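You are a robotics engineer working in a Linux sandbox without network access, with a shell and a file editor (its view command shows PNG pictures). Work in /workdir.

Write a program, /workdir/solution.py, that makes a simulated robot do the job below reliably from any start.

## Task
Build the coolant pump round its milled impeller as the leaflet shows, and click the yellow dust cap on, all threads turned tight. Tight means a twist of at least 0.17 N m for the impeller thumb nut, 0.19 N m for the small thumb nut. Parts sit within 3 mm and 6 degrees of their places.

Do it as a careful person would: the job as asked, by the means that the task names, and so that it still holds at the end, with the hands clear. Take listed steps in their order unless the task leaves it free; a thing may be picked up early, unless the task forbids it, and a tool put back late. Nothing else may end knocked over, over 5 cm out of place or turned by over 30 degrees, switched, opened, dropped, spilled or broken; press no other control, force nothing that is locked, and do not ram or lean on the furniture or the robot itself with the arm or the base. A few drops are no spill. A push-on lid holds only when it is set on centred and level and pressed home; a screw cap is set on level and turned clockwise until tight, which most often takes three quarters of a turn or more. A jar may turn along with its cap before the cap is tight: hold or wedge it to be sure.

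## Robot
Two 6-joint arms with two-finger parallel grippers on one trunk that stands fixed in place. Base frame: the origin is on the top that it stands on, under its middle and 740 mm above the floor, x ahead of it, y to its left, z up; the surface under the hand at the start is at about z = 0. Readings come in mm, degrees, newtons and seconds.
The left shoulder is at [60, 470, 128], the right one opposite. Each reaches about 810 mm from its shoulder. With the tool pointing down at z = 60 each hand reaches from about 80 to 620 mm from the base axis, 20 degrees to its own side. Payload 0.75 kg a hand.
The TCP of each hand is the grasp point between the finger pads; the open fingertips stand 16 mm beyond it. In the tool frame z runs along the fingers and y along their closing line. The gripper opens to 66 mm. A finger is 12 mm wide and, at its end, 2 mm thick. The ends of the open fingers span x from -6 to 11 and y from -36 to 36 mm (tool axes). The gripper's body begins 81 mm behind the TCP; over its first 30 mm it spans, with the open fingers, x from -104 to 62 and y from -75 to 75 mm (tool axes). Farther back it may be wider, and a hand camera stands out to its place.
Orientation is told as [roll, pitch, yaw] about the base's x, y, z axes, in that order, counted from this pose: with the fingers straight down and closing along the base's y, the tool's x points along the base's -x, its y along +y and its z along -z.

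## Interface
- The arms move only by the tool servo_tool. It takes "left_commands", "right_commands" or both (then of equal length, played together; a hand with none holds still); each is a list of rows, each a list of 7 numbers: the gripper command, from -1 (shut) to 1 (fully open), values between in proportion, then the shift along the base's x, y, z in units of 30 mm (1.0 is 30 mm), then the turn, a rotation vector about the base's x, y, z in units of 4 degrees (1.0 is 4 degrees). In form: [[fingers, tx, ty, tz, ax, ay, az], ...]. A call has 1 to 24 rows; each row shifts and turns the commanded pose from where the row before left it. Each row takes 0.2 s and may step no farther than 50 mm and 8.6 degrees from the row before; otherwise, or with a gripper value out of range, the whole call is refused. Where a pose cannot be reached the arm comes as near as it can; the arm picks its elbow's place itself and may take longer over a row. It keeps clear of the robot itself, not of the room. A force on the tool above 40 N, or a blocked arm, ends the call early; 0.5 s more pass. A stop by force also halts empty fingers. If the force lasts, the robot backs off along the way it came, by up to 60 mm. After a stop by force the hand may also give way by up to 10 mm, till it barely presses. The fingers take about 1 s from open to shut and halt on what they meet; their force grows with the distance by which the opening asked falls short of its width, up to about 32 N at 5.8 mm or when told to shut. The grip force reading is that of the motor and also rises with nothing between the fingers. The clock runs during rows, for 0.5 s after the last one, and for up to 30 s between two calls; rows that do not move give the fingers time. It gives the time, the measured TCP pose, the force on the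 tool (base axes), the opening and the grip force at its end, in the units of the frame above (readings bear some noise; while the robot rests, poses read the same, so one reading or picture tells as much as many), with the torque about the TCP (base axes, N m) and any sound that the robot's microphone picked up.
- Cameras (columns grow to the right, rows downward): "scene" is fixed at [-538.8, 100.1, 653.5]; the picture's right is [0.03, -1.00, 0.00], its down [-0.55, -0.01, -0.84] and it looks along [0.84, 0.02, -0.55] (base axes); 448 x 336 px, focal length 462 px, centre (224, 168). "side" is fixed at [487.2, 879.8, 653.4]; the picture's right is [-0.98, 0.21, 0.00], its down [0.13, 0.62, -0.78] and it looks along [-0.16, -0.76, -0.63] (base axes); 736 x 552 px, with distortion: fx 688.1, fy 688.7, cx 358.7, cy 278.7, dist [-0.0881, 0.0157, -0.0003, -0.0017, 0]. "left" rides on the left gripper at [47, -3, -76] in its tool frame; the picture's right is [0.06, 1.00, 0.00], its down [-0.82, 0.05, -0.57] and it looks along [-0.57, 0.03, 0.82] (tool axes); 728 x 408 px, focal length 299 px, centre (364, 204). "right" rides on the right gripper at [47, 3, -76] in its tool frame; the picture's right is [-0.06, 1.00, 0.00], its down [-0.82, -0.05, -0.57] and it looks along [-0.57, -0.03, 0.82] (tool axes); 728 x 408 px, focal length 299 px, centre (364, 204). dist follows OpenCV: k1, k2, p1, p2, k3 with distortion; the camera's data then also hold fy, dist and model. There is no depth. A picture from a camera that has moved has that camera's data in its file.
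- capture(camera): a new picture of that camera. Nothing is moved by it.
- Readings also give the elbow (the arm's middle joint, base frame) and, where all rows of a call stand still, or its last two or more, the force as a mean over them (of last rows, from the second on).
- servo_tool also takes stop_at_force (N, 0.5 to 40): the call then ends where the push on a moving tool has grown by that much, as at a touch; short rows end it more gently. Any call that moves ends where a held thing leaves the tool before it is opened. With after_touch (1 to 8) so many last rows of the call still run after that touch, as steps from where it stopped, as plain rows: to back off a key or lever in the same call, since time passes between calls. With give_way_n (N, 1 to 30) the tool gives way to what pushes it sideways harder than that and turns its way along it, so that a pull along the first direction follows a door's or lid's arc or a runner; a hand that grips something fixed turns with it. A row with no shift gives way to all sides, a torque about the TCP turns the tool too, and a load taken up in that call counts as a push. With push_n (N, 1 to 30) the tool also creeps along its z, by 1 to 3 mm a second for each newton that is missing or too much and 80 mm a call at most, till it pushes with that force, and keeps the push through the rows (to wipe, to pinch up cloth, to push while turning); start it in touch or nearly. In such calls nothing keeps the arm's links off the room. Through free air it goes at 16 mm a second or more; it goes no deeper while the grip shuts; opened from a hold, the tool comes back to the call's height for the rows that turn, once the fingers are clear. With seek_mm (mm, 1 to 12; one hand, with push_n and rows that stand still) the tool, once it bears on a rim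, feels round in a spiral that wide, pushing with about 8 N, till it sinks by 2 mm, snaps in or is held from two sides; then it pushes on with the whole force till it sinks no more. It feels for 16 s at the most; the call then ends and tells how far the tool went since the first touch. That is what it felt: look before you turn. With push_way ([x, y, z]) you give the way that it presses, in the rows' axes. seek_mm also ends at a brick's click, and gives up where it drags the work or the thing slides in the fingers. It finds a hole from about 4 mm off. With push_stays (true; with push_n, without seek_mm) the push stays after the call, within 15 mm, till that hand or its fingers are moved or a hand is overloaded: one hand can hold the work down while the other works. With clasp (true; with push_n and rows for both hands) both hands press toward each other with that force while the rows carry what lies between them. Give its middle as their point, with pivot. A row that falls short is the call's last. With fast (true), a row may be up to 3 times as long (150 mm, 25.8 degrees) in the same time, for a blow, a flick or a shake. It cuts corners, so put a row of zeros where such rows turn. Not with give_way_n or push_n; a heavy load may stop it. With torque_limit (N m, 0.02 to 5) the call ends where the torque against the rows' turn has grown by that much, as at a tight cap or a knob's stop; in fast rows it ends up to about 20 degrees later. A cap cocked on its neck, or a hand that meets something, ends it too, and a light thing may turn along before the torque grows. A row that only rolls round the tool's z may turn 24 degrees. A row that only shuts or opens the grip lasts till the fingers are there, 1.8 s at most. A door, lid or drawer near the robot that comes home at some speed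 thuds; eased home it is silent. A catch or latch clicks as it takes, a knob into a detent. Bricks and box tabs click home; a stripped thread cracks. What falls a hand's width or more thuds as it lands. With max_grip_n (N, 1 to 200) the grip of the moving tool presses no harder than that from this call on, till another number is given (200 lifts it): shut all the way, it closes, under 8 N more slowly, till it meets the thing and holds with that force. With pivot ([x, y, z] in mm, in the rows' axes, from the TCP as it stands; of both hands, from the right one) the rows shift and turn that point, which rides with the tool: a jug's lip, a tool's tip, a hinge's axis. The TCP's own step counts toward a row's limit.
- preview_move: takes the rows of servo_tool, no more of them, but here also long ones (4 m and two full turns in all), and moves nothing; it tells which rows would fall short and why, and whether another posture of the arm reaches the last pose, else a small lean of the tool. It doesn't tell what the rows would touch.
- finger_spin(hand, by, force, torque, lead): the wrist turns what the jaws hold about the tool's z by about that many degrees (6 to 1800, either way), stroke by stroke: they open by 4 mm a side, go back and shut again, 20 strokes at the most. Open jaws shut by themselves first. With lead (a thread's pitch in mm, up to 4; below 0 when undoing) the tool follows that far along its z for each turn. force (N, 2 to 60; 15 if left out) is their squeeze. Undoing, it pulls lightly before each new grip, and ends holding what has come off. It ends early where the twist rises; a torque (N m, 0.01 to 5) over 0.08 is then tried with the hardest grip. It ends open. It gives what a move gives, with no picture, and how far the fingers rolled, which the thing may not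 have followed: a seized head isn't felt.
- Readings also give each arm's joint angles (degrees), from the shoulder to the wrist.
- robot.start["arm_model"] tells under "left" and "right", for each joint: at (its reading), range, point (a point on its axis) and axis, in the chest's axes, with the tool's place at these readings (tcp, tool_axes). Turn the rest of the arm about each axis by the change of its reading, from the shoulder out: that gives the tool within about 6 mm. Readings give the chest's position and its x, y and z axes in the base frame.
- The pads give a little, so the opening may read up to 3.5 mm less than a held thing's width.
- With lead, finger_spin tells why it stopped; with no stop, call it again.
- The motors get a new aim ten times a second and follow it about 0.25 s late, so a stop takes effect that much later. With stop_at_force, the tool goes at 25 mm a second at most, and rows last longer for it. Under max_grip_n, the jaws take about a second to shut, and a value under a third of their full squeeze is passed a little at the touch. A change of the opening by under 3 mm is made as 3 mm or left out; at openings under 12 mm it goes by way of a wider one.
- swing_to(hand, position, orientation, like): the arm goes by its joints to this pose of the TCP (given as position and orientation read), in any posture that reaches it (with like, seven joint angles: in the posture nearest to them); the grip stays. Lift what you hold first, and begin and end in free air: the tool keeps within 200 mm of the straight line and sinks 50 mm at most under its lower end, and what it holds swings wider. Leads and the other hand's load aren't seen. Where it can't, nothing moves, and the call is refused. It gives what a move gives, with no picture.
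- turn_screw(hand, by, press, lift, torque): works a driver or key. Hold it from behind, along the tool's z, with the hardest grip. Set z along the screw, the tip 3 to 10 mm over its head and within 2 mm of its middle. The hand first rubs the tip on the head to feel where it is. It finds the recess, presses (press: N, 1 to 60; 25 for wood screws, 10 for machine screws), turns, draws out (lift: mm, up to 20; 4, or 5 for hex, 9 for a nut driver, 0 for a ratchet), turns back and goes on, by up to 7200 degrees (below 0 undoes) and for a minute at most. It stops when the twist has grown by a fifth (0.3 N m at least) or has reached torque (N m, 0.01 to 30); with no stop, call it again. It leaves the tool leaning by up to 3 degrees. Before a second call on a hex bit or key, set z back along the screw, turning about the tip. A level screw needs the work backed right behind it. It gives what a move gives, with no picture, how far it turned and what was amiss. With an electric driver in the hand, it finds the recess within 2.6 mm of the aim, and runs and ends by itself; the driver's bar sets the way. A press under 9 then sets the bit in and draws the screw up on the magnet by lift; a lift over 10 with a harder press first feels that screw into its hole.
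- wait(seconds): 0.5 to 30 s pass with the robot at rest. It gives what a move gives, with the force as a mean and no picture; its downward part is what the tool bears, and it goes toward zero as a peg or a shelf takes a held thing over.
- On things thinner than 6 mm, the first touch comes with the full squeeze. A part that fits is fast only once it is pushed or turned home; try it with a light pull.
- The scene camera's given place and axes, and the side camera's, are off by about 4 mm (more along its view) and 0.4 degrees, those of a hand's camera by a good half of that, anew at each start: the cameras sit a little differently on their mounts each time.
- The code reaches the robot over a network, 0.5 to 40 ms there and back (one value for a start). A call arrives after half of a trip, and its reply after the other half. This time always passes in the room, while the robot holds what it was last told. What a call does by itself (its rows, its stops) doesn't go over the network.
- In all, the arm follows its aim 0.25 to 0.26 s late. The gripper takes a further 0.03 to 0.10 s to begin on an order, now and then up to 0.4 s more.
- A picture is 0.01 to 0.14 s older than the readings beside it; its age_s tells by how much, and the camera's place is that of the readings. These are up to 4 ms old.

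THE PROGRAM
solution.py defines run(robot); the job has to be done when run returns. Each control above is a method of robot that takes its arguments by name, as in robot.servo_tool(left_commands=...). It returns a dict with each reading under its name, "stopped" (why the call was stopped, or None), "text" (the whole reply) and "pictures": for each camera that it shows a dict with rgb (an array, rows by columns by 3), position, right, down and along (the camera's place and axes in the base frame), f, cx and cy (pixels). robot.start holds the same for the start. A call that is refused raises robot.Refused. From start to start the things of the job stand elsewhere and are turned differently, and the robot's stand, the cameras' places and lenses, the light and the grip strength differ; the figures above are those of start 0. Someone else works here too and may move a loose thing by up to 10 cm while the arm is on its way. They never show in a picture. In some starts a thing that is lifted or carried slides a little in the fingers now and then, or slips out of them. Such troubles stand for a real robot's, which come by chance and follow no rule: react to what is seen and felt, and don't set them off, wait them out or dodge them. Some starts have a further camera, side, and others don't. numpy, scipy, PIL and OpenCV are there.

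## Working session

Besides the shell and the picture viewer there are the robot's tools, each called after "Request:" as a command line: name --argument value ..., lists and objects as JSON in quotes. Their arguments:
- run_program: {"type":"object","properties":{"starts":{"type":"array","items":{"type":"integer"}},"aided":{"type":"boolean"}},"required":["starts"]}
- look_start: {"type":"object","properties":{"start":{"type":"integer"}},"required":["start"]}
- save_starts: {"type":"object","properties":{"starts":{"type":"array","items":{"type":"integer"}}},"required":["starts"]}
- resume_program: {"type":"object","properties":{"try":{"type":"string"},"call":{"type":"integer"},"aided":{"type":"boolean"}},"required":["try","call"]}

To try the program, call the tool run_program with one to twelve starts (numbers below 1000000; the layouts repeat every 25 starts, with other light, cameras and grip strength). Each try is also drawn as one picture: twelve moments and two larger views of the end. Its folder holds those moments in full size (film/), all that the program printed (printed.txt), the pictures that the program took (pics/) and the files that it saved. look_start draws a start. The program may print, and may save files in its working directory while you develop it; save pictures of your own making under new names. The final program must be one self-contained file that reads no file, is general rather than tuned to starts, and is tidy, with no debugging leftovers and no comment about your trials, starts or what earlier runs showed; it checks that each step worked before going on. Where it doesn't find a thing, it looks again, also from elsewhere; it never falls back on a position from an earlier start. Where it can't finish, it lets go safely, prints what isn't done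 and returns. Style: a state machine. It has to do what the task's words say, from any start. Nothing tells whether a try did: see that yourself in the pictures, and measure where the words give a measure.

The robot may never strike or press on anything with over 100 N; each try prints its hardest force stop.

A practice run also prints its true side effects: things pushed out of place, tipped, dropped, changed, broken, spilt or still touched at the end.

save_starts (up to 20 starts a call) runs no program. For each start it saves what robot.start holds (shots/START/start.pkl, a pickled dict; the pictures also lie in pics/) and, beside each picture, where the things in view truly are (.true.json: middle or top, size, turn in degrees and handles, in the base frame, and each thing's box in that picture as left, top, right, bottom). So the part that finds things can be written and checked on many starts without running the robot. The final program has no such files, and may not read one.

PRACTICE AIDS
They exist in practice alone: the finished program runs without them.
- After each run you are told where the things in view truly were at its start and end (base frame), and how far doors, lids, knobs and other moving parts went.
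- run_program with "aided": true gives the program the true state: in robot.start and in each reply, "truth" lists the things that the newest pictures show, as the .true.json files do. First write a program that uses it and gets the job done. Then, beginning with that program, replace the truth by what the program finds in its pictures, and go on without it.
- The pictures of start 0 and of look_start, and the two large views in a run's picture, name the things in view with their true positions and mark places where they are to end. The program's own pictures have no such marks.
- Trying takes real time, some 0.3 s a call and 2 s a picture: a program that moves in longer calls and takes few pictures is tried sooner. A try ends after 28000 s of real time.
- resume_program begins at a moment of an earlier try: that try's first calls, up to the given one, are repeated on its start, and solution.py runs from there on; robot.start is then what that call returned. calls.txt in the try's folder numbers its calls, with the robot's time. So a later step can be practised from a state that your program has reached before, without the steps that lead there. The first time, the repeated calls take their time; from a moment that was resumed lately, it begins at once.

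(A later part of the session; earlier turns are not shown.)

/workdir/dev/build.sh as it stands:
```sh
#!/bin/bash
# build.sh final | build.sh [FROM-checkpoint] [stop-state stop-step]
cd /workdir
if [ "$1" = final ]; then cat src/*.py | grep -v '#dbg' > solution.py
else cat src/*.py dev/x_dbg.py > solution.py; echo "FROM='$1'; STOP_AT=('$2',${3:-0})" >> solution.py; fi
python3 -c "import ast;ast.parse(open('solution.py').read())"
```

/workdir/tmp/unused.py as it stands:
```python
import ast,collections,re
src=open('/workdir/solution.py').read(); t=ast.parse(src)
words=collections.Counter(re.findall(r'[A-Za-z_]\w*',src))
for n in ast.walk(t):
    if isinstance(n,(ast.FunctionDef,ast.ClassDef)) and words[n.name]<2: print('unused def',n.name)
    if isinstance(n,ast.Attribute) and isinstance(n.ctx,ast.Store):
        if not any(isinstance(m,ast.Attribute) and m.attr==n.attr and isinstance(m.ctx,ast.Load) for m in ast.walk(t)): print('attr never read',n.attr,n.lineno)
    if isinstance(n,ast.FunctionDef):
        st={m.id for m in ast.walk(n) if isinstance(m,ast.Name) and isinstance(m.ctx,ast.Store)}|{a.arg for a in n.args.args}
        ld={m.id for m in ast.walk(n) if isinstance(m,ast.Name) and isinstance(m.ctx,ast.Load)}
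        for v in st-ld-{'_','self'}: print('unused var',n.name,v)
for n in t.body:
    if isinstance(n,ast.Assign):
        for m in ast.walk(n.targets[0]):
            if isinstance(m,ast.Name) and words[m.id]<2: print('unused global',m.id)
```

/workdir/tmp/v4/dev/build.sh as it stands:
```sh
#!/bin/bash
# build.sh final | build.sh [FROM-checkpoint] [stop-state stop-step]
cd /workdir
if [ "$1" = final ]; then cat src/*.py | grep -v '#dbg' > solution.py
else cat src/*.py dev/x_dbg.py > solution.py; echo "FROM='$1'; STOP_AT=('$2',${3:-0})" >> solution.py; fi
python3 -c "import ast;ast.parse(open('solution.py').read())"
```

Request:
run_program --starts '[48001,48004,48006,48009,48010,48012,48014,48017,48018,48021,48023,48024]' --aided true

```text
start 48001: the program ran to its end; ended at 876 s after 772 calls; force stops 0; side effects: none; picture: runs/055_start48001/film.png
truly, at the start (base frame, mm): shaft seal middle [285.0, 310.0, 5.0], turned 135.0 degrees; bronze spacer middle [364.0, 406.0, 5.0], turned -119.0 degrees; milled impeller middle [409.0, 349.0, 16.0], turned 99.0 degrees; dowel pin middle [153.0, -97.0, 24.0], turned -110.0 degrees; dowel pin middle [136.0, -144.0, 24.0], turned -110.0 degrees; pump casing middle [559.0, 285.0, 20.0], turned 41.0 degrees; inlet cover middle [77.0, 216.0, 19.0], turned -1.0 degrees; impeller thumb nut middle [355.0, 502.0, 11.0], turned -47.0 degrees; dust cap middle [26.0, -174.0, 7.0], turned -151.0 degrees; small thumb nut middle [105.0, 38.0, 8.0], turned 61.0 degrees; small thumb nut middle [357.0, 16.0, 8.0], turned -138.0 degrees; small thumb nut middle [229.0, -24.0, 8.0], turned 58.0 degrees; pump pedestal middle [276.0, 120.0, 51.0], turned -135.0 degrees; leaflet middle [497.0, -170.0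, 133.0], turned -137.0 degrees
truly, at the end (base frame, mm): shaft seal middle [276.0, 120.0, 45.0], turned 105.0 degrees; bronze spacer middle [276.0, 120.0, 53.0], turned -166.0 degrees; milled impeller middle [276.0, 120.0, 73.0], turned 103.0 degrees; dowel pin middle [239.0, 157.0, 46.0], turned -90.0 degrees; dowel pin middle [326.0, 134.0, 46.0], turned -90.0 degrees; pump casing middle [274.0, 118.0, 60.0], turned -135.0 degrees; inlet cover middle [279.0, 131.0, 99.0], turned -15.0 degrees; impeller thumb nut middle [276.0, 120.0, 99.0], turned -72.0 degrees; dust cap middle [276.0, 119.0, 115.0], turned -121.0 degrees; small thumb nut middle [313.0, 83.0, 96.0], turned 102.0 degrees; small thumb nut middle [225.0, 106.0, 96.0], turned -65.0 degrees; small thumb nut middle [289.0, 171.0, 96.0], turned -170.0 degrees; pump pedestal middle [276.0, 120.0, 51.0], turned -135.0 degrees; dowel holder middle [144.0, -120.0, 10.0], turned -109.0 degrees; leaflet middle [497.0, -170.0, 133.0], turned -137.0 degrees
[364] Tight: impeller thumb nut, 0.25 N m, 6.1 turns
[548] Tight: small thumb nut, 0.34 N m, 6.0 turns
[637] Tight: small thumb nut, 0.36 N m, 6.0 turns
[725] Tight: small thumb nut, 0.30 N m, 6.0 turns
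[770] The cap has clicked on.
[772] The pump is built.
calls 772 cpu 71

start 48004: the program ran to its end; ended at 990 s after 819 calls; force stops 0; side effects: none; picture: runs/055_start48004/film.png
truly, at the start (base frame, mm): shaft seal middle [69.0, 53.0, 5.0], turned -55.0 degrees; bronze spacer middle [287.0, 258.0, 5.0], turned -63.0 degrees; milled impeller middle [587.0, 138.0, 16.0], turned 118.0 degrees; dowel pin middle [62.0, -79.0, 24.0], turned -140.0 degrees; dowel pin middle [24.0, -111.0, 24.0], turned -140.0 degrees; pump casing middle [447.0, 217.0, 20.0], turned -64.0 degrees; inlet cover middle [210.0, -137.0, 19.0], turned 117.0 degrees; impeller thumb nut middle [177.0, 265.0, 11.0], turned 73.0 degrees; dust cap middle [75.0, -182.0, 7.0], turned -60.0 degrees; small thumb nut middle [252.0, 189.0, 8.0], turned -114.0 degrees; small thumb nut middle [273.0, -273.0, 8.0], turned 121.0 degrees; small thumb nut middle [122.0, 2.0, 8.0], turned 66.0 degrees; pump pedestal middle [276.0, 49.0, 51.0], turned -135.0 degrees; leaflet middle [572.0, -205.0, 133.0], turned -136.0 degrees; dowel holder middle [43.0, -95.0, 10.0], turned -140.0 degrees
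truly, at the end (base frame, mm): shaft seal middle [276.0, 49.0, 45.0], turned -132.0 degrees; bronze spacer middle [275.0, 49.0, 53.0], turned -79.0 degrees; milled impeller middle [276.0, 49.0, 73.0], turned 102.0 degrees; dowel pin middle [326.0, 63.0, 46.0], turned -121.0 degrees; dowel pin middle [239.0, 86.0, 46.0], turned -166.0 degrees; pump casing middle [275.0, 47.0, 60.0], turned -135.0 degrees; inlet cover middle [279.0, 61.0, 99.0], turned -15.0 degrees; impeller thumb nut middle [276.0, 49.0, 99.0], turned 122.0 degrees; dust cap middle [276.0, 50.0, 115.0], turned -76.0 degrees; small thumb nut middle [289.0, 101.0, 96.0], turned -105.0 degrees; small thumb nut middle [225.0, 36.0, 96.0], turned -154.0 degrees; small thumb nut middle [313.0, 12.0, 96.0], turned 120.0 degrees; pump pedestal middle [276.0, 49.0, 51.0], turned -135.0 degrees; dowel holder middle [43.0, -95.0, 10.0], turned -140.0 degrees; leaflet middle [572.0, -205.0, 133.0], turned -136.0 degrees
[370] Tight: impeller thumb nut, 0.28 N m, 6.0 turns
[561] Tight: small thumb nut, 0.35 N m, 6.0 turns
[654] Tight: small thumb nut, 0.33 N m, 6.0 turns
[764] Tight: small thumb nut, 0.33 N m, 6.0 turns
[817] The cap has clicked on.
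[819] The pump is built.
calls 819 cpu 106

start 48006: the program ran to its end; ended at 1000 s after 839 calls; force stops 0; side effects: none; picture: runs/055_start48006/film.png
truly, at the start (base frame, mm): shaft seal middle [415.0, 177.0, 5.0], turned -171.0 degrees; bronze spacer middle [217.0, 213.0, 5.0], turned 95.0 degrees; milled impeller middle [537.0, 288.0, 16.0], turned -122.0 degrees; dowel pin middle [7.0, -110.0, 24.0], turned -113.0 degrees; dowel pin middle [-13.0, -156.0, 24.0], turned -113.0 degrees; pump casing middle [388.0, 387.0, 20.0], turned 165.0 degrees; inlet cover middle [204.0, -184.0, 19.0], turned -54.0 degrees; impeller thumb nut middle [107.0, 248.0, 11.0], turned -141.0 degrees; dust cap middle [-37.0, -356.0, 7.0], turned -172.0 degrees; small thumb nut middle [42.0, -279.0, 8.0], turned -110.0 degrees; small thumb nut middle [206.0, 144.0, 8.0], turned 19.0 degrees; small thumb nut middle [321.0, 168.0, 8.0], turned -108.0 degrees; leaflet middle [535.0, -145.0, 133.0], turned -128.0 degrees
truly, at the end (base frame, mm): shaft seal middle [240.0, 14.0, 45.0], turned 161.0 degrees; bronze spacer middle [241.0, 14.0, 53.0], turned 95.0 degrees; milled impeller middle [240.0, 14.0, 73.0], turned -138.0 degrees; pump casing middle [239.0, 13.0, 60.0], turned -135.0 degrees; inlet cover middle [228.0, 11.0, 99.0], turned 105.0 degrees; impeller thumb nut middle [240.0, 14.0, 99.0], turned -76.0 degrees; dust cap middle [240.0, 14.0, 115.0], turned -102.0 degrees; small thumb nut middle [189.0, 1.0, 96.0], turned -34.0 degrees; small thumb nut middle [278.0, -23.0, 96.0], turned 61.0 degrees; small thumb nut middle [254.0, 65.0, 96.0], turned -95.0 degrees; dowel holder middle [-2.0, -134.0, 10.0], turned -114.0 degrees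; pump pedestal middle [240.0, 14.0, 51.0], turned -135.0 degrees; leaflet middle [535.0, -145.0, 133.0], turned -128.0 degrees
[379] Tight: impeller thumb nut, 0.28 N m, 6.0 turns
[604] Tight: small thumb nut, 0.30 N m, 6.0 turns
[697] Tight: small thumb nut, 0.28 N m, 6.1 turns
[789] Tight: small thumb nut, 0.28 N m, 6.0 turns
[836] The cap has clicked on.
[839] The pump is built.
calls 839 cpu 80

start 48009: the program ran to its end; ended at 1098 s after 901 calls; force stops 0; side effects: none; picture: runs/055_start48009/film.png
truly, at the start (base frame, mm): shaft seal middle [502.0, 465.0, 5.0], turned 77.0 degrees; bronze spacer middle [264.0, 401.0, 5.0], turned -66.0 degrees; milled impeller middle [365.0, 480.0, 16.0], turned -174.0 degrees; dowel pin middle [198.0, -75.0, 24.0], turned -126.0 degrees; dowel pin middle [169.0, -115.0, 24.0], turned -126.0 degrees; pump casing middle [415.0, 213.0, 20.0], turned 47.0 degrees; inlet cover middle [154.0, -261.0, 19.0], turned 146.0 degrees; impeller thumb nut middle [592.0, 230.0, 11.0], turned -113.0 degrees; dust cap middle [120.0, 82.0, 7.0], turned -142.0 degrees; small thumb nut middle [225.0, 242.0, 8.0], turned 62.0 degrees; small thumb nut middle [166.0, -10.0, 8.0], turned 27.0 degrees; small thumb nut middle [-131.0, -21.0, 8.0], turned -32.0 degrees; pump pedestal middle [276.0, 120.0, 51.0], turned -135.0 degrees; leaflet middle [471.0, -145.0, 133.0], turned -136.0 degrees
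truly, at the end (base frame, mm): shaft seal middle [275.0, 120.0, 44.0], turned 16.0 degrees; bronze spacer middle [276.0, 120.0, 53.0], turned -80.0 degrees; milled impeller middle [275.0, 120.0, 73.0], turned 163.0 degrees; dowel pin middle [239.0, 157.0, 46.0], turned -121.0 degrees; dowel pin middle [326.0, 134.0, 46.0], turned -121.0 degrees; pump casing middle [274.0, 119.0, 60.0], turned -136.0 degrees; inlet cover middle [279.0, 132.0, 99.0], turned -16.0 degrees; impeller thumb nut middle [276.0, 120.0, 99.0], turned -96.0 degrees; dust cap middle [276.0, 120.0, 115.0], turned -112.0 degrees; small thumb nut middle [224.0, 107.0, 96.0], turned 134.0 degrees; small thumb nut middle [289.0, 172.0, 96.0], turned 115.0 degrees; small thumb nut middle [313.0, 83.0, 96.0], turned -122.0 degrees; pump pedestal middle [276.0, 120.0, 51.0], turned -135.0 degrees; dowel holder middle [183.0, -94.0, 10.0], turned -127.0 degrees; leaflet middle [471.0, -145.0, 133.0], turned -136.0 degrees
[404] Tight: impeller thumb nut, 0.33 N m, 6.0 turns
[663] Tight: small thumb nut, 0.28 N m, 6.1 turns
[767] Tight: small thumb nut, 0.34 N m, 6.0 turns
[855] Tight: small thumb nut, 0.29 N m, 6.1 turns
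[899] The cap has clicked on.
[901] The pump is built.
calls 901 cpu 103

start 48010: the program ran to its end; ended at 939 s after 816 calls; force stops 0; side effects: none; picture: runs/055_start48010/film.png
truly, at the start (base frame, mm): shaft seal middle [191.0, 152.0, 5.0], turned -79.0 degrees; bronze spacer middle [424.0, 258.0, 5.0], turned 176.0 degrees; milled impeller middle [358.0, 331.0, 16.0], turned 137.0 degrees; dowel pin middle [154.0, -219.0, 24.0], turned -160.0 degrees; dowel pin middle [107.0, -237.0, 24.0], turned -160.0 degrees; pump casing middle [541.0, 59.0, 20.0], turned -51.0 degrees; inlet cover middle [379.0, -124.0, 19.0], turned -122.0 degrees; impeller thumb nut middle [311.0, 224.0, 11.0], turned 82.0 degrees; dust cap middle [117.0, -48.0, 7.0], turned -74.0 degrees; small thumb nut middle [392.0, 213.0, 8.0], turned -49.0 degrees; small thumb nut middle [-45.0, -219.0, 8.0], turned -45.0 degrees; small thumb nut middle [139.0, 109.0, 8.0], turned 10.0 degrees; pump pedestal middle [276.0, 49.0, 51.0], turned -135.0 degrees; dowel holder middle [130.0, -228.0, 10.0], turned -160.0 degrees; leaflet middle [599.0, -182.0, 133.0], turned -137.0 degrees
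truly, at the end (base frame, mm): shaft seal middle [276.0, 49.0, 45.0], turned -79.0 degrees; bronze spacer middle [276.0, 50.0, 53.0], turned 114.0 degrees; milled impeller middle [276.0, 49.0, 73.0], turned 104.0 degrees; dowel pin middle [326.0, 63.0, 46.0], turned -150.0 degrees; dowel pin middle [239.0, 86.0, 46.0], turned -164.0 degrees; pump casing middle [275.0, 47.0, 60.0], turned -135.0 degrees; inlet cover middle [285.0, 40.0, 99.0], turned -135.0 degrees; impeller thumb nut middle [276.0, 49.0, 99.0], turned 117.0 degrees; dust cap middle [276.0, 48.0, 116.0], turned -60.0 degrees; small thumb nut middle [225.0, 36.0, 96.0], turned -36.0 degrees; small thumb nut middle [313.0, 12.0, 96.0], turned 89.0 degrees; small thumb nut middle [290.0, 101.0, 96.0], turned 51.0 degrees; dowel holder middle [130.0, -229.0, 10.0], turned -160.0 degrees; pump pedestal middle [276.0, 49.0, 51.0], turned -135.0 degrees; leaflet middle [599.0, -182.0, 133.0], turned -137.0 degrees
[358] Tight: impeller thumb nut, 0.29 N m, 6.0 turns
[587] Tight: small thumb nut, 0.29 N m, 6.1 turns
[676] Tight: small thumb nut, 0.34 N m, 6.0 turns
[763] Tight: small thumb nut, 0.35 N m, 6.0 turns
[814] The cap has clicked on.
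[816] The pump is built.
calls 816 cpu 75

start 48012: the program ran to its end; ended at 1031 s after 885 calls; force stops 0; side effects: none; picture: runs/055_start48012/film.png
truly, at the start (base frame, mm): shaft seal middle [192.0, 142.0, 5.0], turned -43.0 degrees; bronze spacer middle [282.0, 366.0, 5.0], turned -131.0 degrees; milled impeller middle [364.0, 246.0, 16.0], turned 52.0 degrees; dowel pin middle [66.0, -93.0, 24.0], turned -99.0 degrees; pump casing middle [445.0, 149.0, 20.0], turned -136.0 degrees; inlet cover middle [196.0, -224.0, 19.0], turned 138.0 degrees; impeller thumb nut middle [437.0, -40.0, 11.0], turned 180.0 degrees; dust cap middle [-41.0, -214.0, 7.0], turned 156.0 degrees; small thumb nut middle [301.0, -120.0, 8.0], turned -28.0 degrees; small thumb nut middle [101.0, 194.0, 8.0], turned 61.0 degrees; small thumb nut middle [238.0, -113.0, 8.0], turned -147.0 degrees; leaflet middle [547.0, -202.0, 133.0], turned -138.0 degrees; pump pedestal middle [276.0, 50.0, 51.0], turned -135.0 degrees; dowel holder middle [62.0, -117.0, 10.0], turned -99.0 degrees
truly, at the end (base frame, mm): shaft seal middle [276.0, 50.0, 44.0], turned -14.0 degrees; bronze spacer middle [276.0, 50.0, 53.0], turned -165.0 degrees; milled impeller middle [276.0, 50.0, 73.0], turned 43.0 degrees; dowel pin middle [326.0, 63.0, 46.0], turned -74.0 degrees; dowel pin middle [239.0, 86.0, 46.0], turned -121.0 degrees; pump casing middle [275.0, 48.0, 60.0], turned -135.0 degrees; inlet cover middle [278.0, 62.0, 99.0], turned -15.0 degrees; impeller thumb nut middle [276.0, 50.0, 99.0], turned -87.0 degrees; dust cap middle [275.0, 50.0, 115.0], turned 112.0 degrees; small thumb nut middle [225.0, 36.0, 96.0], turned 106.0 degrees; small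 thumb nut middle [313.0, 12.0, 96.0], turned -164.0 degrees; small thumb nut middle [289.0, 101.0, 96.0], turned -62.0 degrees; dowel holder middle [61.0, -120.0, 10.0], turned -99.0 degrees; pump pedestal middle [276.0, 50.0, 51.0], turned -135.0 degrees; leaflet middle [547.0, -202.0, 133.0], turned -138.0 degrees
[394] Tight: impeller thumb nut, 0.32 N m, 6.0 turns
[592] Tight: small thumb nut, 0.28 N m, 6.0 turns
[714] Tight: small thumb nut, 0.32 N m, 6.0 turns
[776] Trouble: the fingers have lost the small thumb nut
[828] Tight: small thumb nut, 0.31 N m, 6.3 turns
[883] The cap has clicked on.
[885] The pump is built.
calls 885 cpu 93

start 48014: the program ran to its end; ended at 1051 s after 884 calls; force stops 0; side effects: none; picture: runs/055_start48014/film.png
truly, at the start (base frame, mm): bronze spacer middle [107.0, 183.0, 5.0], turned 159.0 degrees; milled impeller middle [330.0, 192.0, 16.0], turned 78.0 degrees; dowel pin middle [6.0, -196.0, 24.0], turned -100.0 degrees; dowel pin middle [-2.0, -245.0, 24.0], turned -100.0 degrees; pump casing middle [436.0, 80.0, 20.0], turned -7.0 degrees; inlet cover middle [181.0, -280.0, 19.0], turned 166.0 degrees; impeller thumb nut middle [332.0, -151.0, 11.0], turned -36.0 degrees; dust cap middle [59.0, -332.0, 7.0], turned 148.0 degrees; small thumb nut middle [236.0, 247.0, 8.0], turned 94.0 degrees; small thumb nut middle [-89.0, -153.0, 8.0], turned -49.0 degrees; small thumb nut middle [-106.0, -360.0, 8.0], turned 151.0 degrees; pump pedestal middle [205.0, -21.0, 51.0], turned -135.0 degrees; leaflet middle [573.0, -198.0, 133.0], turned -135.0 degrees
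truly, at the end (base frame, mm): pump casing middle [204.0, -24.0, 60.0], turned -135.0 degrees; inlet cover middle [194.0, -25.0, 99.0], turned 105.0 degrees; impeller thumb nut middle [205.0, -21.0, 99.0], turned 42.0 degrees; dust cap middle [206.0, -22.0, 115.0], turned 133.0 degrees; small thumb nut middle [219.0, 30.0, 96.0], turned 106.0 degrees; small thumb nut middle [154.0, -35.0, 96.0], turned 42.0 degrees; small thumb nut middle [243.0, -59.0, 96.0], turned 16.0 degrees; dowel holder middle [3.0, -222.0, 10.0], turned -100.0 degrees; pump pedestal middle [205.0, -21.0, 51.0], turned -135.0 degrees; leaflet middle [573.0, -198.0, 133.0], turned -135.0 degrees
[394] Tight: impeller thumb nut, 0.30 N m, 6.0 turns
[518] Trouble: the small thumb nut has slipped out of the fingers
[608] Tight: small thumb nut, 0.28 N m, 6.0 turns
[701] Tight: small thumb nut, 0.30 N m, 6.0 turns
[833] Tight: small thumb nut, 0.27 N m, 6.0 turns
[882] The cap has clicked on.
[884] The pump is built.
calls 884 cpu 105

start 48017: the program ran to its end; ended at 1115 s after 954 calls; force stops 0; side effects: none; picture: runs/055_start48017/film.png
truly, at the start (base frame, mm): shaft seal middle [182.0, 194.0, 5.0], turned -40.0 degrees; bronze spacer middle [268.0, 282.0, 5.0], turned 159.0 degrees; milled impeller middle [573.0, 370.0, 16.0], turned 24.0 degrees; dowel pin middle [121.0, -160.0, 24.0], turned -151.0 degrees; pump casing middle [161.0, 321.0, 20.0], turned 31.0 degrees; inlet cover middle [268.0, -81.0, 19.0], turned -42.0 degrees; impeller thumb nut middle [518.0, 96.0, 11.0], turned 70.0 degrees; dust cap middle [158.0, 16.0, 7.0], turned -131.0 degrees; small thumb nut middle [58.0, -110.0, 8.0], turned -148.0 degrees; small thumb nut middle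 [-66.0, -62.0, 8.0], turned -110.0 degrees; small thumb nut middle [41.0, -183.0, 8.0], turned -6.0 degrees; pump pedestal middle [276.0, 120.0, 51.0], turned -135.0 degrees; leaflet middle [479.0, -179.0, 133.0], turned -141.0 degrees; dowel holder middle [142.0, -148.0, 10.0], turned -151.0 degrees
truly, at the end (base frame, mm): shaft seal middle [276.0, 120.0, 45.0], turned -75.0 degrees; bronze spacer middle [276.0, 121.0, 53.0], turned 143.0 degrees; pump casing middle [275.0, 118.0, 60.0], turned -134.0 degrees; inlet cover middle [279.0, 132.0, 99.0], turned -14.0 degrees; impeller thumb nut middle [276.0, 120.0, 99.0], turned 97.0 degrees; dust cap middle [276.0, 120.0, 115.0], turned -117.0 degrees; small thumb nut middle [313.0, 83.0, 96.0], turned -117.0 degrees; small thumb nut middle [289.0, 171.0, 96.0], turned -148.0 degrees; small thumb nut middle [225.0, 107.0, 96.0], turned 63.0 degrees; dowel holder middle [141.0, -148.0, 10.0], turned -151.0 degrees; pump pedestal middle [276.0, 120.0, 51.0], turned -135.0 degrees; leaflet middle [479.0, -179.0, 133.0], turned -141.0 degrees
[254] Trouble: the impeller has slipped out of the fingers
[440] Tight: impeller thumb nut, 0.31 N m, 6.0 turns
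[659] Tight: small thumb nut, 0.31 N m, 6.1 turns
[784] Tight: small thumb nut, 0.31 N m, 6.0 turns
[908] Tight: small thumb nut, 0.36 N m, 6.0 turns
[952] The cap has clicked on.
[954] The pump is built.
calls 954 cpu 132

start 48018: the program ran to its end; ended at 913 s after 812 calls; force stops 0; side effects: none; picture: runs/055_start48018/film.png
truly, at the start (base frame, mm): shaft seal middle [363.0, 42.0, 5.0], turned 71.0 degrees; bronze spacer middle [226.0, 304.0, 5.0], turned -177.0 degrees; milled impeller middle [487.0, 365.0, 16.0], turned -42.0 degrees; dowel pin middle [26.0, -88.0, 24.0], turned -128.0 degrees; dowel pin middle [-5.0, -127.0, 24.0], turned -128.0 degrees; pump casing middle [401.0, 501.0, 20.0], turned 69.0 degrees; inlet cover middle [212.0, -52.0, 19.0], turned 61.0 degrees; impeller thumb nut middle [409.0, 218.0, 11.0], turned 31.0 degrees; dust cap middle [152.0, 56.0, 7.0], turned -122.0 degrees; small thumb nut middle [247.0, 240.0, 8.0], turned -71.0 degrees; small thumb nut middle [-104.0, 57.0, 8.0], turned -118.0 degrees; small thumb nut middle [16.0, -183.0, 8.0], turned 167.0 degrees; leaflet middle [475.0, -148.0, 133.0], turned -139.0 degrees; pump pedestal middle [276.0, 120.0, 51.0], turned -135.0 degrees; dowel holder middle [10.0, -107.0, 10.0], turned -128.0 degrees
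truly, at the end (base frame, mm): shaft seal middle [276.0, 120.0, 45.0], turned 85.0 degrees; bronze spacer middle [276.0, 120.0, 53.0], turned 165.0 degrees; milled impeller middle [276.0, 120.0, 73.0], turned -78.0 degrees; dowel pin middle [326.0, 134.0, 46.0], turned -104.0 degrees; dowel pin middle [239.0, 157.0, 46.0], turned -75.0 degrees; pump casing middle [275.0, 117.0, 60.0], turned -135.0 degrees; inlet cover middle [279.0, 131.0, 99.0], turned -15.0 degrees; impeller thumb nut middle [276.0, 120.0, 99.0], turned 66.0 degrees; dust cap middle [276.0, 119.0, 115.0], turned -70.0 degrees; small thumb nut middle [225.0, 106.0, 96.0], turned -75.0 degrees; small thumb nut middle [290.0, 171.0, 96.0], turned 123.0 degrees; small thumb nut middle [313.0, 83.0, 96.0], turned 163.0 degrees; pump pedestal middle [276.0, 120.0, 51.0], turned -135.0 degrees; leaflet middle [475.0, -148.0, 133.0], turned -139.0 degrees; dowel holder middle [10.0, -108.0, 10.0], turned -128.0 degrees
[346] Tight: impeller thumb nut, 0.27 N m, 6.0 turns
[585] Tight: small thumb nut, 0.27 N m, 6.0 turns
[677] Tight: small thumb nut, 0.31 N m, 6.1 turns
[765] Tight: small thumb nut, 0.30 N m, 6.1 turns
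[810] The cap has clicked on.
[812] The pump is built.
calls 812 cpu 59

start 48021: the program ran to its end; ended at 1074 s after 876 calls; force stops 0; side effects: none; picture: runs/055_start48021/film.png
truly, at the start (base frame, mm): shaft seal middle [124.0, 95.0, 5.0], turned 131.0 degrees; bronze spacer middle [337.0, 386.0, 5.0], turned -168.0 degrees; milled impeller middle [389.0, 191.0, 16.0], turned 135.0 degrees; dowel pin middle [83.0, -280.0, 24.0], turned -139.0 degrees; dowel pin middle [46.0, -313.0, 24.0], turned -139.0 degrees; pump casing middle [477.0, 35.0, 20.0], turned -136.0 degrees; inlet cover middle [181.0, -189.0, 19.0], turned -46.0 degrees; impeller thumb nut middle [463.0, 233.0, 11.0], turned 74.0 degrees; dust cap middle [-144.0, -142.0, 7.0], turned -178.0 degrees; small thumb nut middle [103.0, -27.0, 8.0], turned -52.0 degrees; small thumb nut middle [285.0, 161.0, 8.0], turned -107.0 degrees; small thumb nut middle [-49.0, -347.0, 8.0], turned 123.0 degrees; leaflet middle [559.0, -197.0, 133.0], turned -138.0 degrees
truly, at the end (base frame, mm): bronze spacer middle [240.0, 12.0, 53.0], turned 129.0 degrees; milled impeller middle [241.0, 13.0, 73.0], turned 103.0 degrees; dowel pin middle [291.0, 25.0, 46.0], turned -166.0 degrees; dowel pin middle [205.0, 50.0, 46.0], turned 74.0 degrees; pump casing middle [240.0, 11.0, 60.0], turned -136.0 degrees; inlet cover middle [249.0, 3.0, 99.0], turned -136.0 degrees; impeller thumb nut middle [240.0, 13.0, 99.0], turned 76.0 degrees; dust cap middle [240.0, 12.0, 115.0], turned 134.0 degrees; small thumb nut middle [277.0, -25.0, 96.0], turned -52.0 degrees; small thumb nut middle [189.0, 0.0, 96.0], turned -65.0 degrees; small thumb nut middle [255.0, 64.0,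 96.0], turned 161.0 degrees; dowel holder middle [65.0, -298.0, 10.0], turned -139.0 degrees; pump pedestal middle [240.0, 13.0, 51.0], turned -136.0 degrees; leaflet middle [559.0, -197.0, 133.0], turned -138.0 degrees
[398] Tight: impeller thumb nut, 0.33 N m, 6.0 turns
[593] Tight: small thumb nut, 0.31 N m, 6.0 turns
[715] Tight: small thumb nut, 0.32 N m, 6.0 turns
[807] Tight: small thumb nut, 0.27 N m, 6.0 turns
[874] The cap has clicked on.
[876] The pump is built.
calls 876 cpu 112

start 48023: the program ran to its end; ended at 1023 s after 858 calls; force stops 0; side effects: none; picture: runs/055_start48023/film.png
truly, at the start (base frame, mm): shaft seal middle [446.0, 422.0, 5.0], turned -175.0 degrees; bronze spacer middle [320.0, 403.0, 5.0], turned 109.0 degrees; milled impeller middle [158.0, 352.0, 16.0], turned -5.0 degrees; dowel pin middle [225.0, -245.0, 24.0], turned -75.0 degrees; dowel pin middle [239.0, -294.0, 24.0], turned -75.0 degrees; pump casing middle [434.0, 262.0, 20.0], turned -130.0 degrees; inlet cover middle [287.0, -88.0, 19.0], turned 110.0 degrees; impeller thumb nut middle [199.0, 211.0, 11.0], turned 8.0 degrees; dust cap middle [459.0, -45.0, 7.0], turned 6.0 degrees; small thumb nut middle [187.0, -15.0, 8.0], turned -100.0 degrees; small thumb nut middle [291.0, 212.0, 8.0], turned 172.0 degrees; small thumb nut middle [383.0, -246.0, 8.0], turned 2.0 degrees; pump pedestal middle [310.0, 80.0, 51.0], turned -90.0 degrees; dowel holder middle [232.0, -269.0, 10.0], turned -75.0 degrees; leaflet middle [690.0, 71.0, 133.0], turned -90.0 degrees
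truly, at the end (base frame, mm): shaft seal middle [310.0, 80.0, 44.0], turned 154.0 degrees; bronze spacer middle [310.0, 80.0, 53.0], turned 63.0 degrees; milled impeller middle [310.0, 80.0, 73.0], turned -32.0 degrees; dowel pin middle [336.0, 125.0, 46.0], turned 180.0 degrees; dowel pin middle [258.0, 80.0, 46.0], turned -60.0 degrees; pump casing middle [311.0, 79.0, 60.0], turned -90.0 degrees; inlet cover middle [305.0, 69.0, 99.0], turned 150.0 degrees; impeller thumb nut middle [310.0, 80.0, 99.0], turned 55.0 degrees; dust cap middle [311.0, 80.0, 115.0], turned 20.0 degrees; small thumb nut middle [363.0, 80.0, 96.0], turned -39.0 degrees; small thumb nut middle [283.0, 126.0, 96.0], turned 152.0 degrees; small thumb nut middle [283.0, 34.0, 96.0], turned 106.0 degrees; dowel holder middle [231.0, -270.0, 10.0], turned -75.0 degrees; pump pedestal middle [310.0, 80.0, 51.0], turned -90.0 degrees
[400] Tight: impeller thumb nut, 0.29 N m, 6.0 turns
[588] Tight: small thumb nut, 0.30 N m, 6.0 turns
[679] Tight: small thumb nut, 0.35 N m, 6.1 turns
[802] Tight: small thumb nut, 0.31 N m, 6.0 turns
[856] The cap has clicked on.
[858] The pump is built.
calls 858 cpu 111

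start 48024: the program ran to its end; ended at 1015 s after 868 calls; force stops 0; side effects: none; picture: runs/055_start48024/film.png
truly, at the start (base frame, mm): shaft seal middle [200.0, 88.0, 5.0], turned -42.0 degrees; bronze spacer middle [204.0, 163.0, 5.0], turned -37.0 degrees; milled impeller middle [331.0, 361.0, 16.0], turned 168.0 degrees; dowel pin middle [317.0, -244.0, 24.0], turned -77.0 degrees; dowel pin middle [328.0, -293.0, 24.0], turned -77.0 degrees; pump casing middle [526.0, 267.0, 20.0], turned -12.0 degrees; inlet cover middle [293.0, -100.0, 19.0], turned -11.0 degrees; impeller thumb nut middle [293.0, 201.0, 11.0], turned 134.0 degrees; dust cap middle [515.0, -312.0, 7.0], turned -63.0 degrees; small thumb nut middle [486.0, -149.0, 8.0], turned 36.0 degrees; small thumb nut middle [448.0, 157.0, 8.0], turned 90.0 degrees; small thumb nut middle [172.0, 236.0, 8.0], turned -20.0 degrees; pump pedestal middle [310.0, 80.0, 51.0], turned -90.0 degrees; dowel holder middle [322.0, -269.0, 10.0], turned -77.0 degrees; leaflet middle [678.0, -47.0, 133.0], turned -88.0 degrees
truly, at the end (base frame, mm): shaft seal middle [310.0, 80.0, 44.0], turned 78.0 degrees; bronze spacer middle [310.0, 80.0, 53.0], turned -47.0 degrees; milled impeller middle [310.0, 80.0, 73.0], turned 150.0 degrees; dowel pin middle [336.0, 125.0, 46.0], turned 47.0 degrees; dowel pin middle [258.0, 80.0, 46.0], turned -42.0 degrees; pump casing middle [311.0, 78.0, 60.0], turned -90.0 degrees; inlet cover middle [305.0, 91.0, 99.0], turned 30.0 degrees; impeller thumb nut middle [310.0, 80.0, 99.0], turned -177.0 degrees; dust cap middle [311.0, 80.0, 115.0], turned -18.0 degrees; small thumb nut middle [284.0, 34.0, 96.0], turned 143.0 degrees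; small thumb nut middle [284.0, 126.0, 96.0], turned 94.0 degrees; small thumb nut middle [363.0, 80.0, 96.0], turned 24.0 degrees; dowel holder middle [322.0, -270.0, 10.0], turned -78.0 degrees; pump pedestal middle [310.0, 80.0, 51.0], turned -90.0 degrees
[401] Tight: impeller thumb nut, 0.28 N m, 6.0 turns
[582] Tight: small thumb nut, 0.30 N m, 6.0 turns
[686] Tight: small thumb nut, 0.30 N m, 6.0 turns
[810] Tight: small thumb nut, 0.27 N m, 6.0 turns
[866] The cap has clicked on.
[868] The pump is built.
calls 868 cpu 111
```

```bash
cd /workdir && ls && dev/build.sh final && wc -l solution.py && awk 'length>120 {print FILENAME": "FNR": "length}' solution.py; python3 tmp/unused.py; grep -n "note\|truth\|dbg" solution.py
```

```text
bak
dev
pics
runs
shots
solution.py
src
start0
tmp
2297 solution.py
```

```bash
cd /workdir && grep -n "" runs/055_start48012/log.txt | tail -60 | cut -c1-220
```

```text
619:1 [827]   tighten j6 -19.7 Tq 0.298
620:1 [828]   tighten j6 -17.1 Tq 0.325
621:-1 [828] Tight: small thumb nut, 0.31 N m, 6.3 turns
622:0 [828] == release small thumb nut t=973
623:0 [833] == check small thumb nut t=978
624:1 [834]   pedestal True share 0.68 n 123 [ 0.2  0.3  0.2 -0.2  0.3  0.3]
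625:0 [834]  CHECK small thumb nut share 0.84 n 55 [-0.4  0.4  1.  -1.3 -0.5 -0. ] seat 0.84 others 0.29
626:0 [834]    truth small thumb nut [ 46.  -26.2  96. ] [88.0, 104.0] tilt 0 ped [276.0, 50.0] -135.00
627:0 [834] == next_step dust cap t=0
628:0 [834] == find dust cap t=0
629:0 [834] == approach dust cap t=0
630:0 [834]  plan right lean -16 direct True [110.2  -7.8 145.4   3.7  26.6 -16.7] [ -41.3 -213.6   -0.9]
631:3 [834]   route gap 16 ends [ 9.2 27.7]
632:1 [838]   sees dust-cap -41,-213 0.88/1.8
633:1 [838]  plan right lean -16 direct True [110.2  -7.9 145.1   3.7  27.  -16.7] [ -41.4 -212.7    0.4]
634:0 [839] == pick dust cap t=0
635:1 [843]   spot share 0.85 [ 0.4 -0.3  0.5  0.3  0.1  0. ]
636:1 [847]   at grasp [ 0.1  0.7 -0.9  0.1  0.  -0. ]
637:1 [849]   load share 0.87 [ 0.   0.1 -0.   0.4  0.3  0. ] w 40.30
638:1 [852]   load share 0.72 [-0.1  0.1 -0.1  0.2  0.1  0. ] w 40.30
639:0 [852] == carry_on dust cap t=0
640:0 [852] == align dust cap t=0
641:1 [852]   overview [111.2  96.8 132.6 142.2 121.6 128.   90.5  90. ]
642:3 [852]   route gap 21 ends [13.8 40.5]
643:1 [856]   load share 0.77 [-0.  -0.  -0.1  0.2  0.   0. ] w 40.30
644:1 [856]   pedestal True share 0.72 n 114 [-0.2  0.6  0.2 -0.1  0.3  0.1]
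645:2 [859]   off 14 [-0.6  0.9 -0.1] [0.1 0.2 0.1]
646:1 [861]   pedestal True share 0.70 n 112 [-0.2 -0.1  0.6 -0.2  0.2  0. ]
647:2 [861]   off 9 [ 0.3 -0.5  1.6] [0.2 0.1 0. ]
648:1 [863]   load share 0.78 [-0.1  0.1 -0.1  0.2 -0.   0. ] w 40.30
649:2 [863]   pedestal True share 0.68 n 114 [-0.4 -0.3 -0.4 -0.2  0.2 -0. ]
650:2 [863]   off 5 [-0.  -0.5 -0.9] [ 0.3 -0.  -0.1]
651:2 [865]   pedestal True share 0.67 n 117 [-0.3 -0.3  0.3 -0.2  0.2  0. ]
652:1 [865]   off 2 [-0.1  0.2  0.7] [ 0.4 -0.  -0.1]
653:0 [865] == insert dust cap t=0
654:2 [866]   lower 3 [ 0.1  0.1 12.7] [6.1, 10.7, 1.0]
655:2 [867]   lower 3 [-0.2  0.3  9.8] [7.7, 17.5, 3.4]
656:2 [868]   lower 3 [-0.   0.5  8.2] [7.8, 18.1, 4.6]
657:2 [869]   lower 3 [0.1 0.3 6.2] [8.1, 17.2, 5.0]
658:2 [870]   lower 3 [0.1 0.4 3.6] [7.3, 16.1, 3.5]
659:2 [871]   lower 3.00 [0.1 0.7 1.3] [5.6, 16.3, 5.0]
660:2 [872]   lower 3.00 [0.2 0.7 1. ] [8.6, 17.9, 7.0]
661:2 [873]   lower 3.00 [0.5 0.7 1. ] [7.0, 16.6, 9.2]
662:2 [874]   lower 3.00 [0.8 0.7 0.9] [6.5, 15.4, 10.5]
663:2 [875]   lower 3.00 [1.5 0.7 0.7] [6.0, 15.3, 11.5]
664:2 [876]   lower 3.00 [1.7 0.6 0.4] [6.0, 13.8, 12.5]
665:2 [877]   lower 3.00 [ 1.9  0.7 -0.4] [6.0, 14.9, 13.7]
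666:2 [878]   lower 3.00 [ 2.2  0.7 -3. ] [5.6, 13.0, 13.2]
667:0 [879] SOUND ['heard: snap']
668:2 [879]   lower 3.00 [ 2.   0.8 -5. ] [4.7, 10.6, 13.2]
669:0 [879] == release dust cap t=1024
670:0 [882] == check dust cap t=1027
671:1 [883]   pedestal True share 0.76 n 126 [-0.2  0.2 -0.1 -0.   0.1 -0.1]
672:0 [883]  CHECK dust cap share 0.89 n 50 [-0.9  0.4 -0.1  0.3  0.4 -0. ] seat 0.89 others 0.36
673:0 [883]    truth dust cap [  0.7  -0.7 115. ] [108.0, 121.0] tilt 0 ped [276.0, 50.0] -135.00
674:-1 [883] The cap has clicked on.
675:0 [883] == next_step  t=0
676:0 [883] == finish  t=0
677:3 [883]   route gap 32 ends [ 23.5 100. ]
678:-1 [885] The pump is built.
```

```bash
cd /workdir && grep -n "lost\|\[7[5-9][0-9]\]" runs/055_start48012/log.txt | cut -c1-200 | head -70; ls dev; cat dev/build.sh
```

```text
577:1 [750]   load share 0.72 [ 0.  -0.1 -0.1 -0.2  0.2  0. ] w 23.80
578:2 [750]   pedestal True share 0.62 n 65 [ 0.5  0.4 -0.1  0.2 -0.2  0.1]
579:2 [750]   off 5 [ 0.2 -0.3  0.3] [ 0.2 -0.1  0. ]
580:2 [752]   pedestal True share 0.63 n 63 [ 0.3  0.4 -0.3  0.2 -0.1  0. ]
581:1 [752]   off 2 [-0.6 -0.3 -1.4] [-0.  -0.   0.1]
582:0 [752] == insert small thumb nut t=0
583:2 [753]   lower 3 [-0.1 -0.5  6.3] [2.9, 7.5, 9.8]
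584:2 [754]   lower 3 [-0.1 -0.6  3.8] [1.4, 4.3, 6.0]
585:1 [755]   lower 3 [-0.8 -0.8  0.6] [2.3, 7.5, 11.3]
586:0 [755] == screw small thumb nut t=864
587:1 [757]   stroke 289 tip [-0.4  1.2 13.1] j6 149 w 23.8 Tq 0.03 [4.2, 14.0, 5.9] [ 0.5  0.5 -0.   0.1  0.6  3.9]
588:1 [763]   stroke 587 tip [ 0.6  0.1 12.2] j6 149 w 23.2 Tq 0.03 [0.2, 2.4, 0.2] [-0.7  0.3 -0.4  0.2  2.   2.8]
589:1 [769]   stroke 886 tip [ 1.  -0.4 11.9] j6 150 w 23.2 Tq 0.05 [-4.0, -9.5, -2.2] [-0.9  0.3 -0.7 -0.6  1.1  1. ]
590:1 [773]   recentre [-0.4 -1.7 -1.6] [-0.4 -1.4 -1.8]
591:2 [776]   stopped: stopped in row 3 (right hand): the held thing left the tool; the commanded pose is now the measured one
592:1 [776]   stroke 945 tip [-15.   -4.9  14.9] j6 -91 w 0.0 Tq 0.03 [-2.2, -3.6, -2.0] [ 0.9  1.4  0.6 -0.1  1.1  1. ]
593:-1 [776] Trouble: the fingers have lost the small thumb nut
594:0 [776] == recover small thumb nut t=899
595:0 [779] == carry_on small thumb nut t=902
596:0 [779] == check small thumb nut t=902
597:1 [780]   pedestal True share 0.68 n 122 [ 0.   0.4 -0.8 -0.1  0.3 -0.3]
598:0 [780]  CHECK small thumb nut share 0.83 n 18 [ 0.2  0.5  1.5 -0.6 -0.4 -0. ] seat 0.83 others 0.90
599:0 [780]    truth small thumb nut [ 46.  -26.2 100. ] [92.0, 108.0] tilt 0 ped [276.0, 50.0] -135.00
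600:0 [780] == retake small thumb nut t=0
601:3 [780]   route gap 23 ends [15.6 34.5]
602:1 [784]   pedestal True share 0.70 n 63 [-0.8 -0.5  0.2  0.1  0.4  0.1]
603:1 [792]   load share 0.73 [ 0.  -0.1  2.5  0.3 -0.4 -0.2] w 23.80
604:0 [792] == insert small thumb nut t=0
605:1 [793]   lower 3.00 [-1.1 -0.4 -2.1] [3.1, 8.4, 12.8]
606:0 [793] == screw small thumb nut t=914
607:1 [795]   stroke 1234 tip [-1.   1.4  7.6] j6 150 w 23.8 Tq 0.08 [0.8, 2.8, 5.2] [ 1.1  0.1  0.5  0.5 -0.1  1.7]
608:1 [799]   recentre [0.2 3.2 4.6] [-1.1  0.8  5.8]
base.py
build.sh
ck.py
ed.py
h_exp.py
jl.py
lg
lib.py
lib_dbg.py
plot.py
shapes.py
sum
x_cfg.py
x_dbg.py
x_fric.py
x_fric2.py
x_id.py
x_lab.py
x_one.py
x_spin.py
x_two.py
#!/bin/bash
# build.sh final | build.sh [FROM-checkpoint] [stop-state stop-step]
cd /workdir
if [ "$1" = final ]; then cat src/*.py | grep -v '#dbg' > solution.py
else cat src/*.py dev/x_dbg.py > solution.py; echo "FROM='$1'; STOP_AT=('$2',${3:-0})" >> solution.py; fi
python3 -c "import ast;ast.parse(open('solution.py').read())"
```

```bash
cd /workdir && head -60 solution.py && grep -n -i "trial\|earlier run\|start [0-9]\|debug\|pickle\|open(\|imwrite\|savez\|np.save" solution.py; grep -n "print(" solution.py; cp solution.py bak/solution_v19_final.py; md5sum solution.py
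```

```text
"""Builds the coolant pump with two soft arms, guided by the hand cameras.

Lengths are in mm, angles in degrees, poses are 4 x 4 matrices.
"""
import contextlib
import copy
import itertools
from collections import Counter

import cv2
import numpy as np
from scipy.linalg import block_diag
from scipy.spatial.transform import Rotation

# ------------------------------------------------------------------ geometry

DOWN = np.diag([-1.0, 1.0, -1.0])      # tool axes at roll = pitch = yaw = 0
UP = np.array([0.0, 0.0, 1.0])
norm = np.linalg.norm


def rot(vector):
    return cv2.Rodrigues(np.radians(np.asarray(vector, float)))[0]


def rot_z(angle):
    return rot([0, 0, angle])


def rotvec(matrix):
    return Rotation.from_matrix(matrix).as_rotvec(degrees=True)


def pose(position=(0, 0, 0), axes=None):
    result = np.eye(4)
    result[:3, 3] = position
    if axes is not None:
        result[:3, :3] = axes
    return result


def inverse(T):
    return pose(-T[:3, :3].T @ T[:3, 3], T[:3, :3].T)


def carry(T, points):
    return np.asarray(points, float) @ T[:3, :3].T + T[:3, 3]


def nudge(T, step):
    """T moved by a shift and a turn that are given in its own axes."""
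    return T @ pose(step[:3], rot(step[3:6]))


def step_between(A, B):
    D = inverse(A) @ B
    return np.r_[D[:3, 3], rotvec(D[:3, :3])]


def shifted(T, shift):
1760:                    print(f"Trouble: {trouble}")
1764:            print(f"Giving up: {reason}")
1766:        print("Not done: " + ", ".join(step.kind.name for step in self.steps) if self.steps else "The pump is built.")
2199:                print(f"Tight: {self.step.kind.name}, {twist:.2f} N m, {self.turned / 360:.1f} turns")
2249:            print("The cap has clicked on.")
f0430bd5d082a1336b8605750b263f7f  solution.py
```

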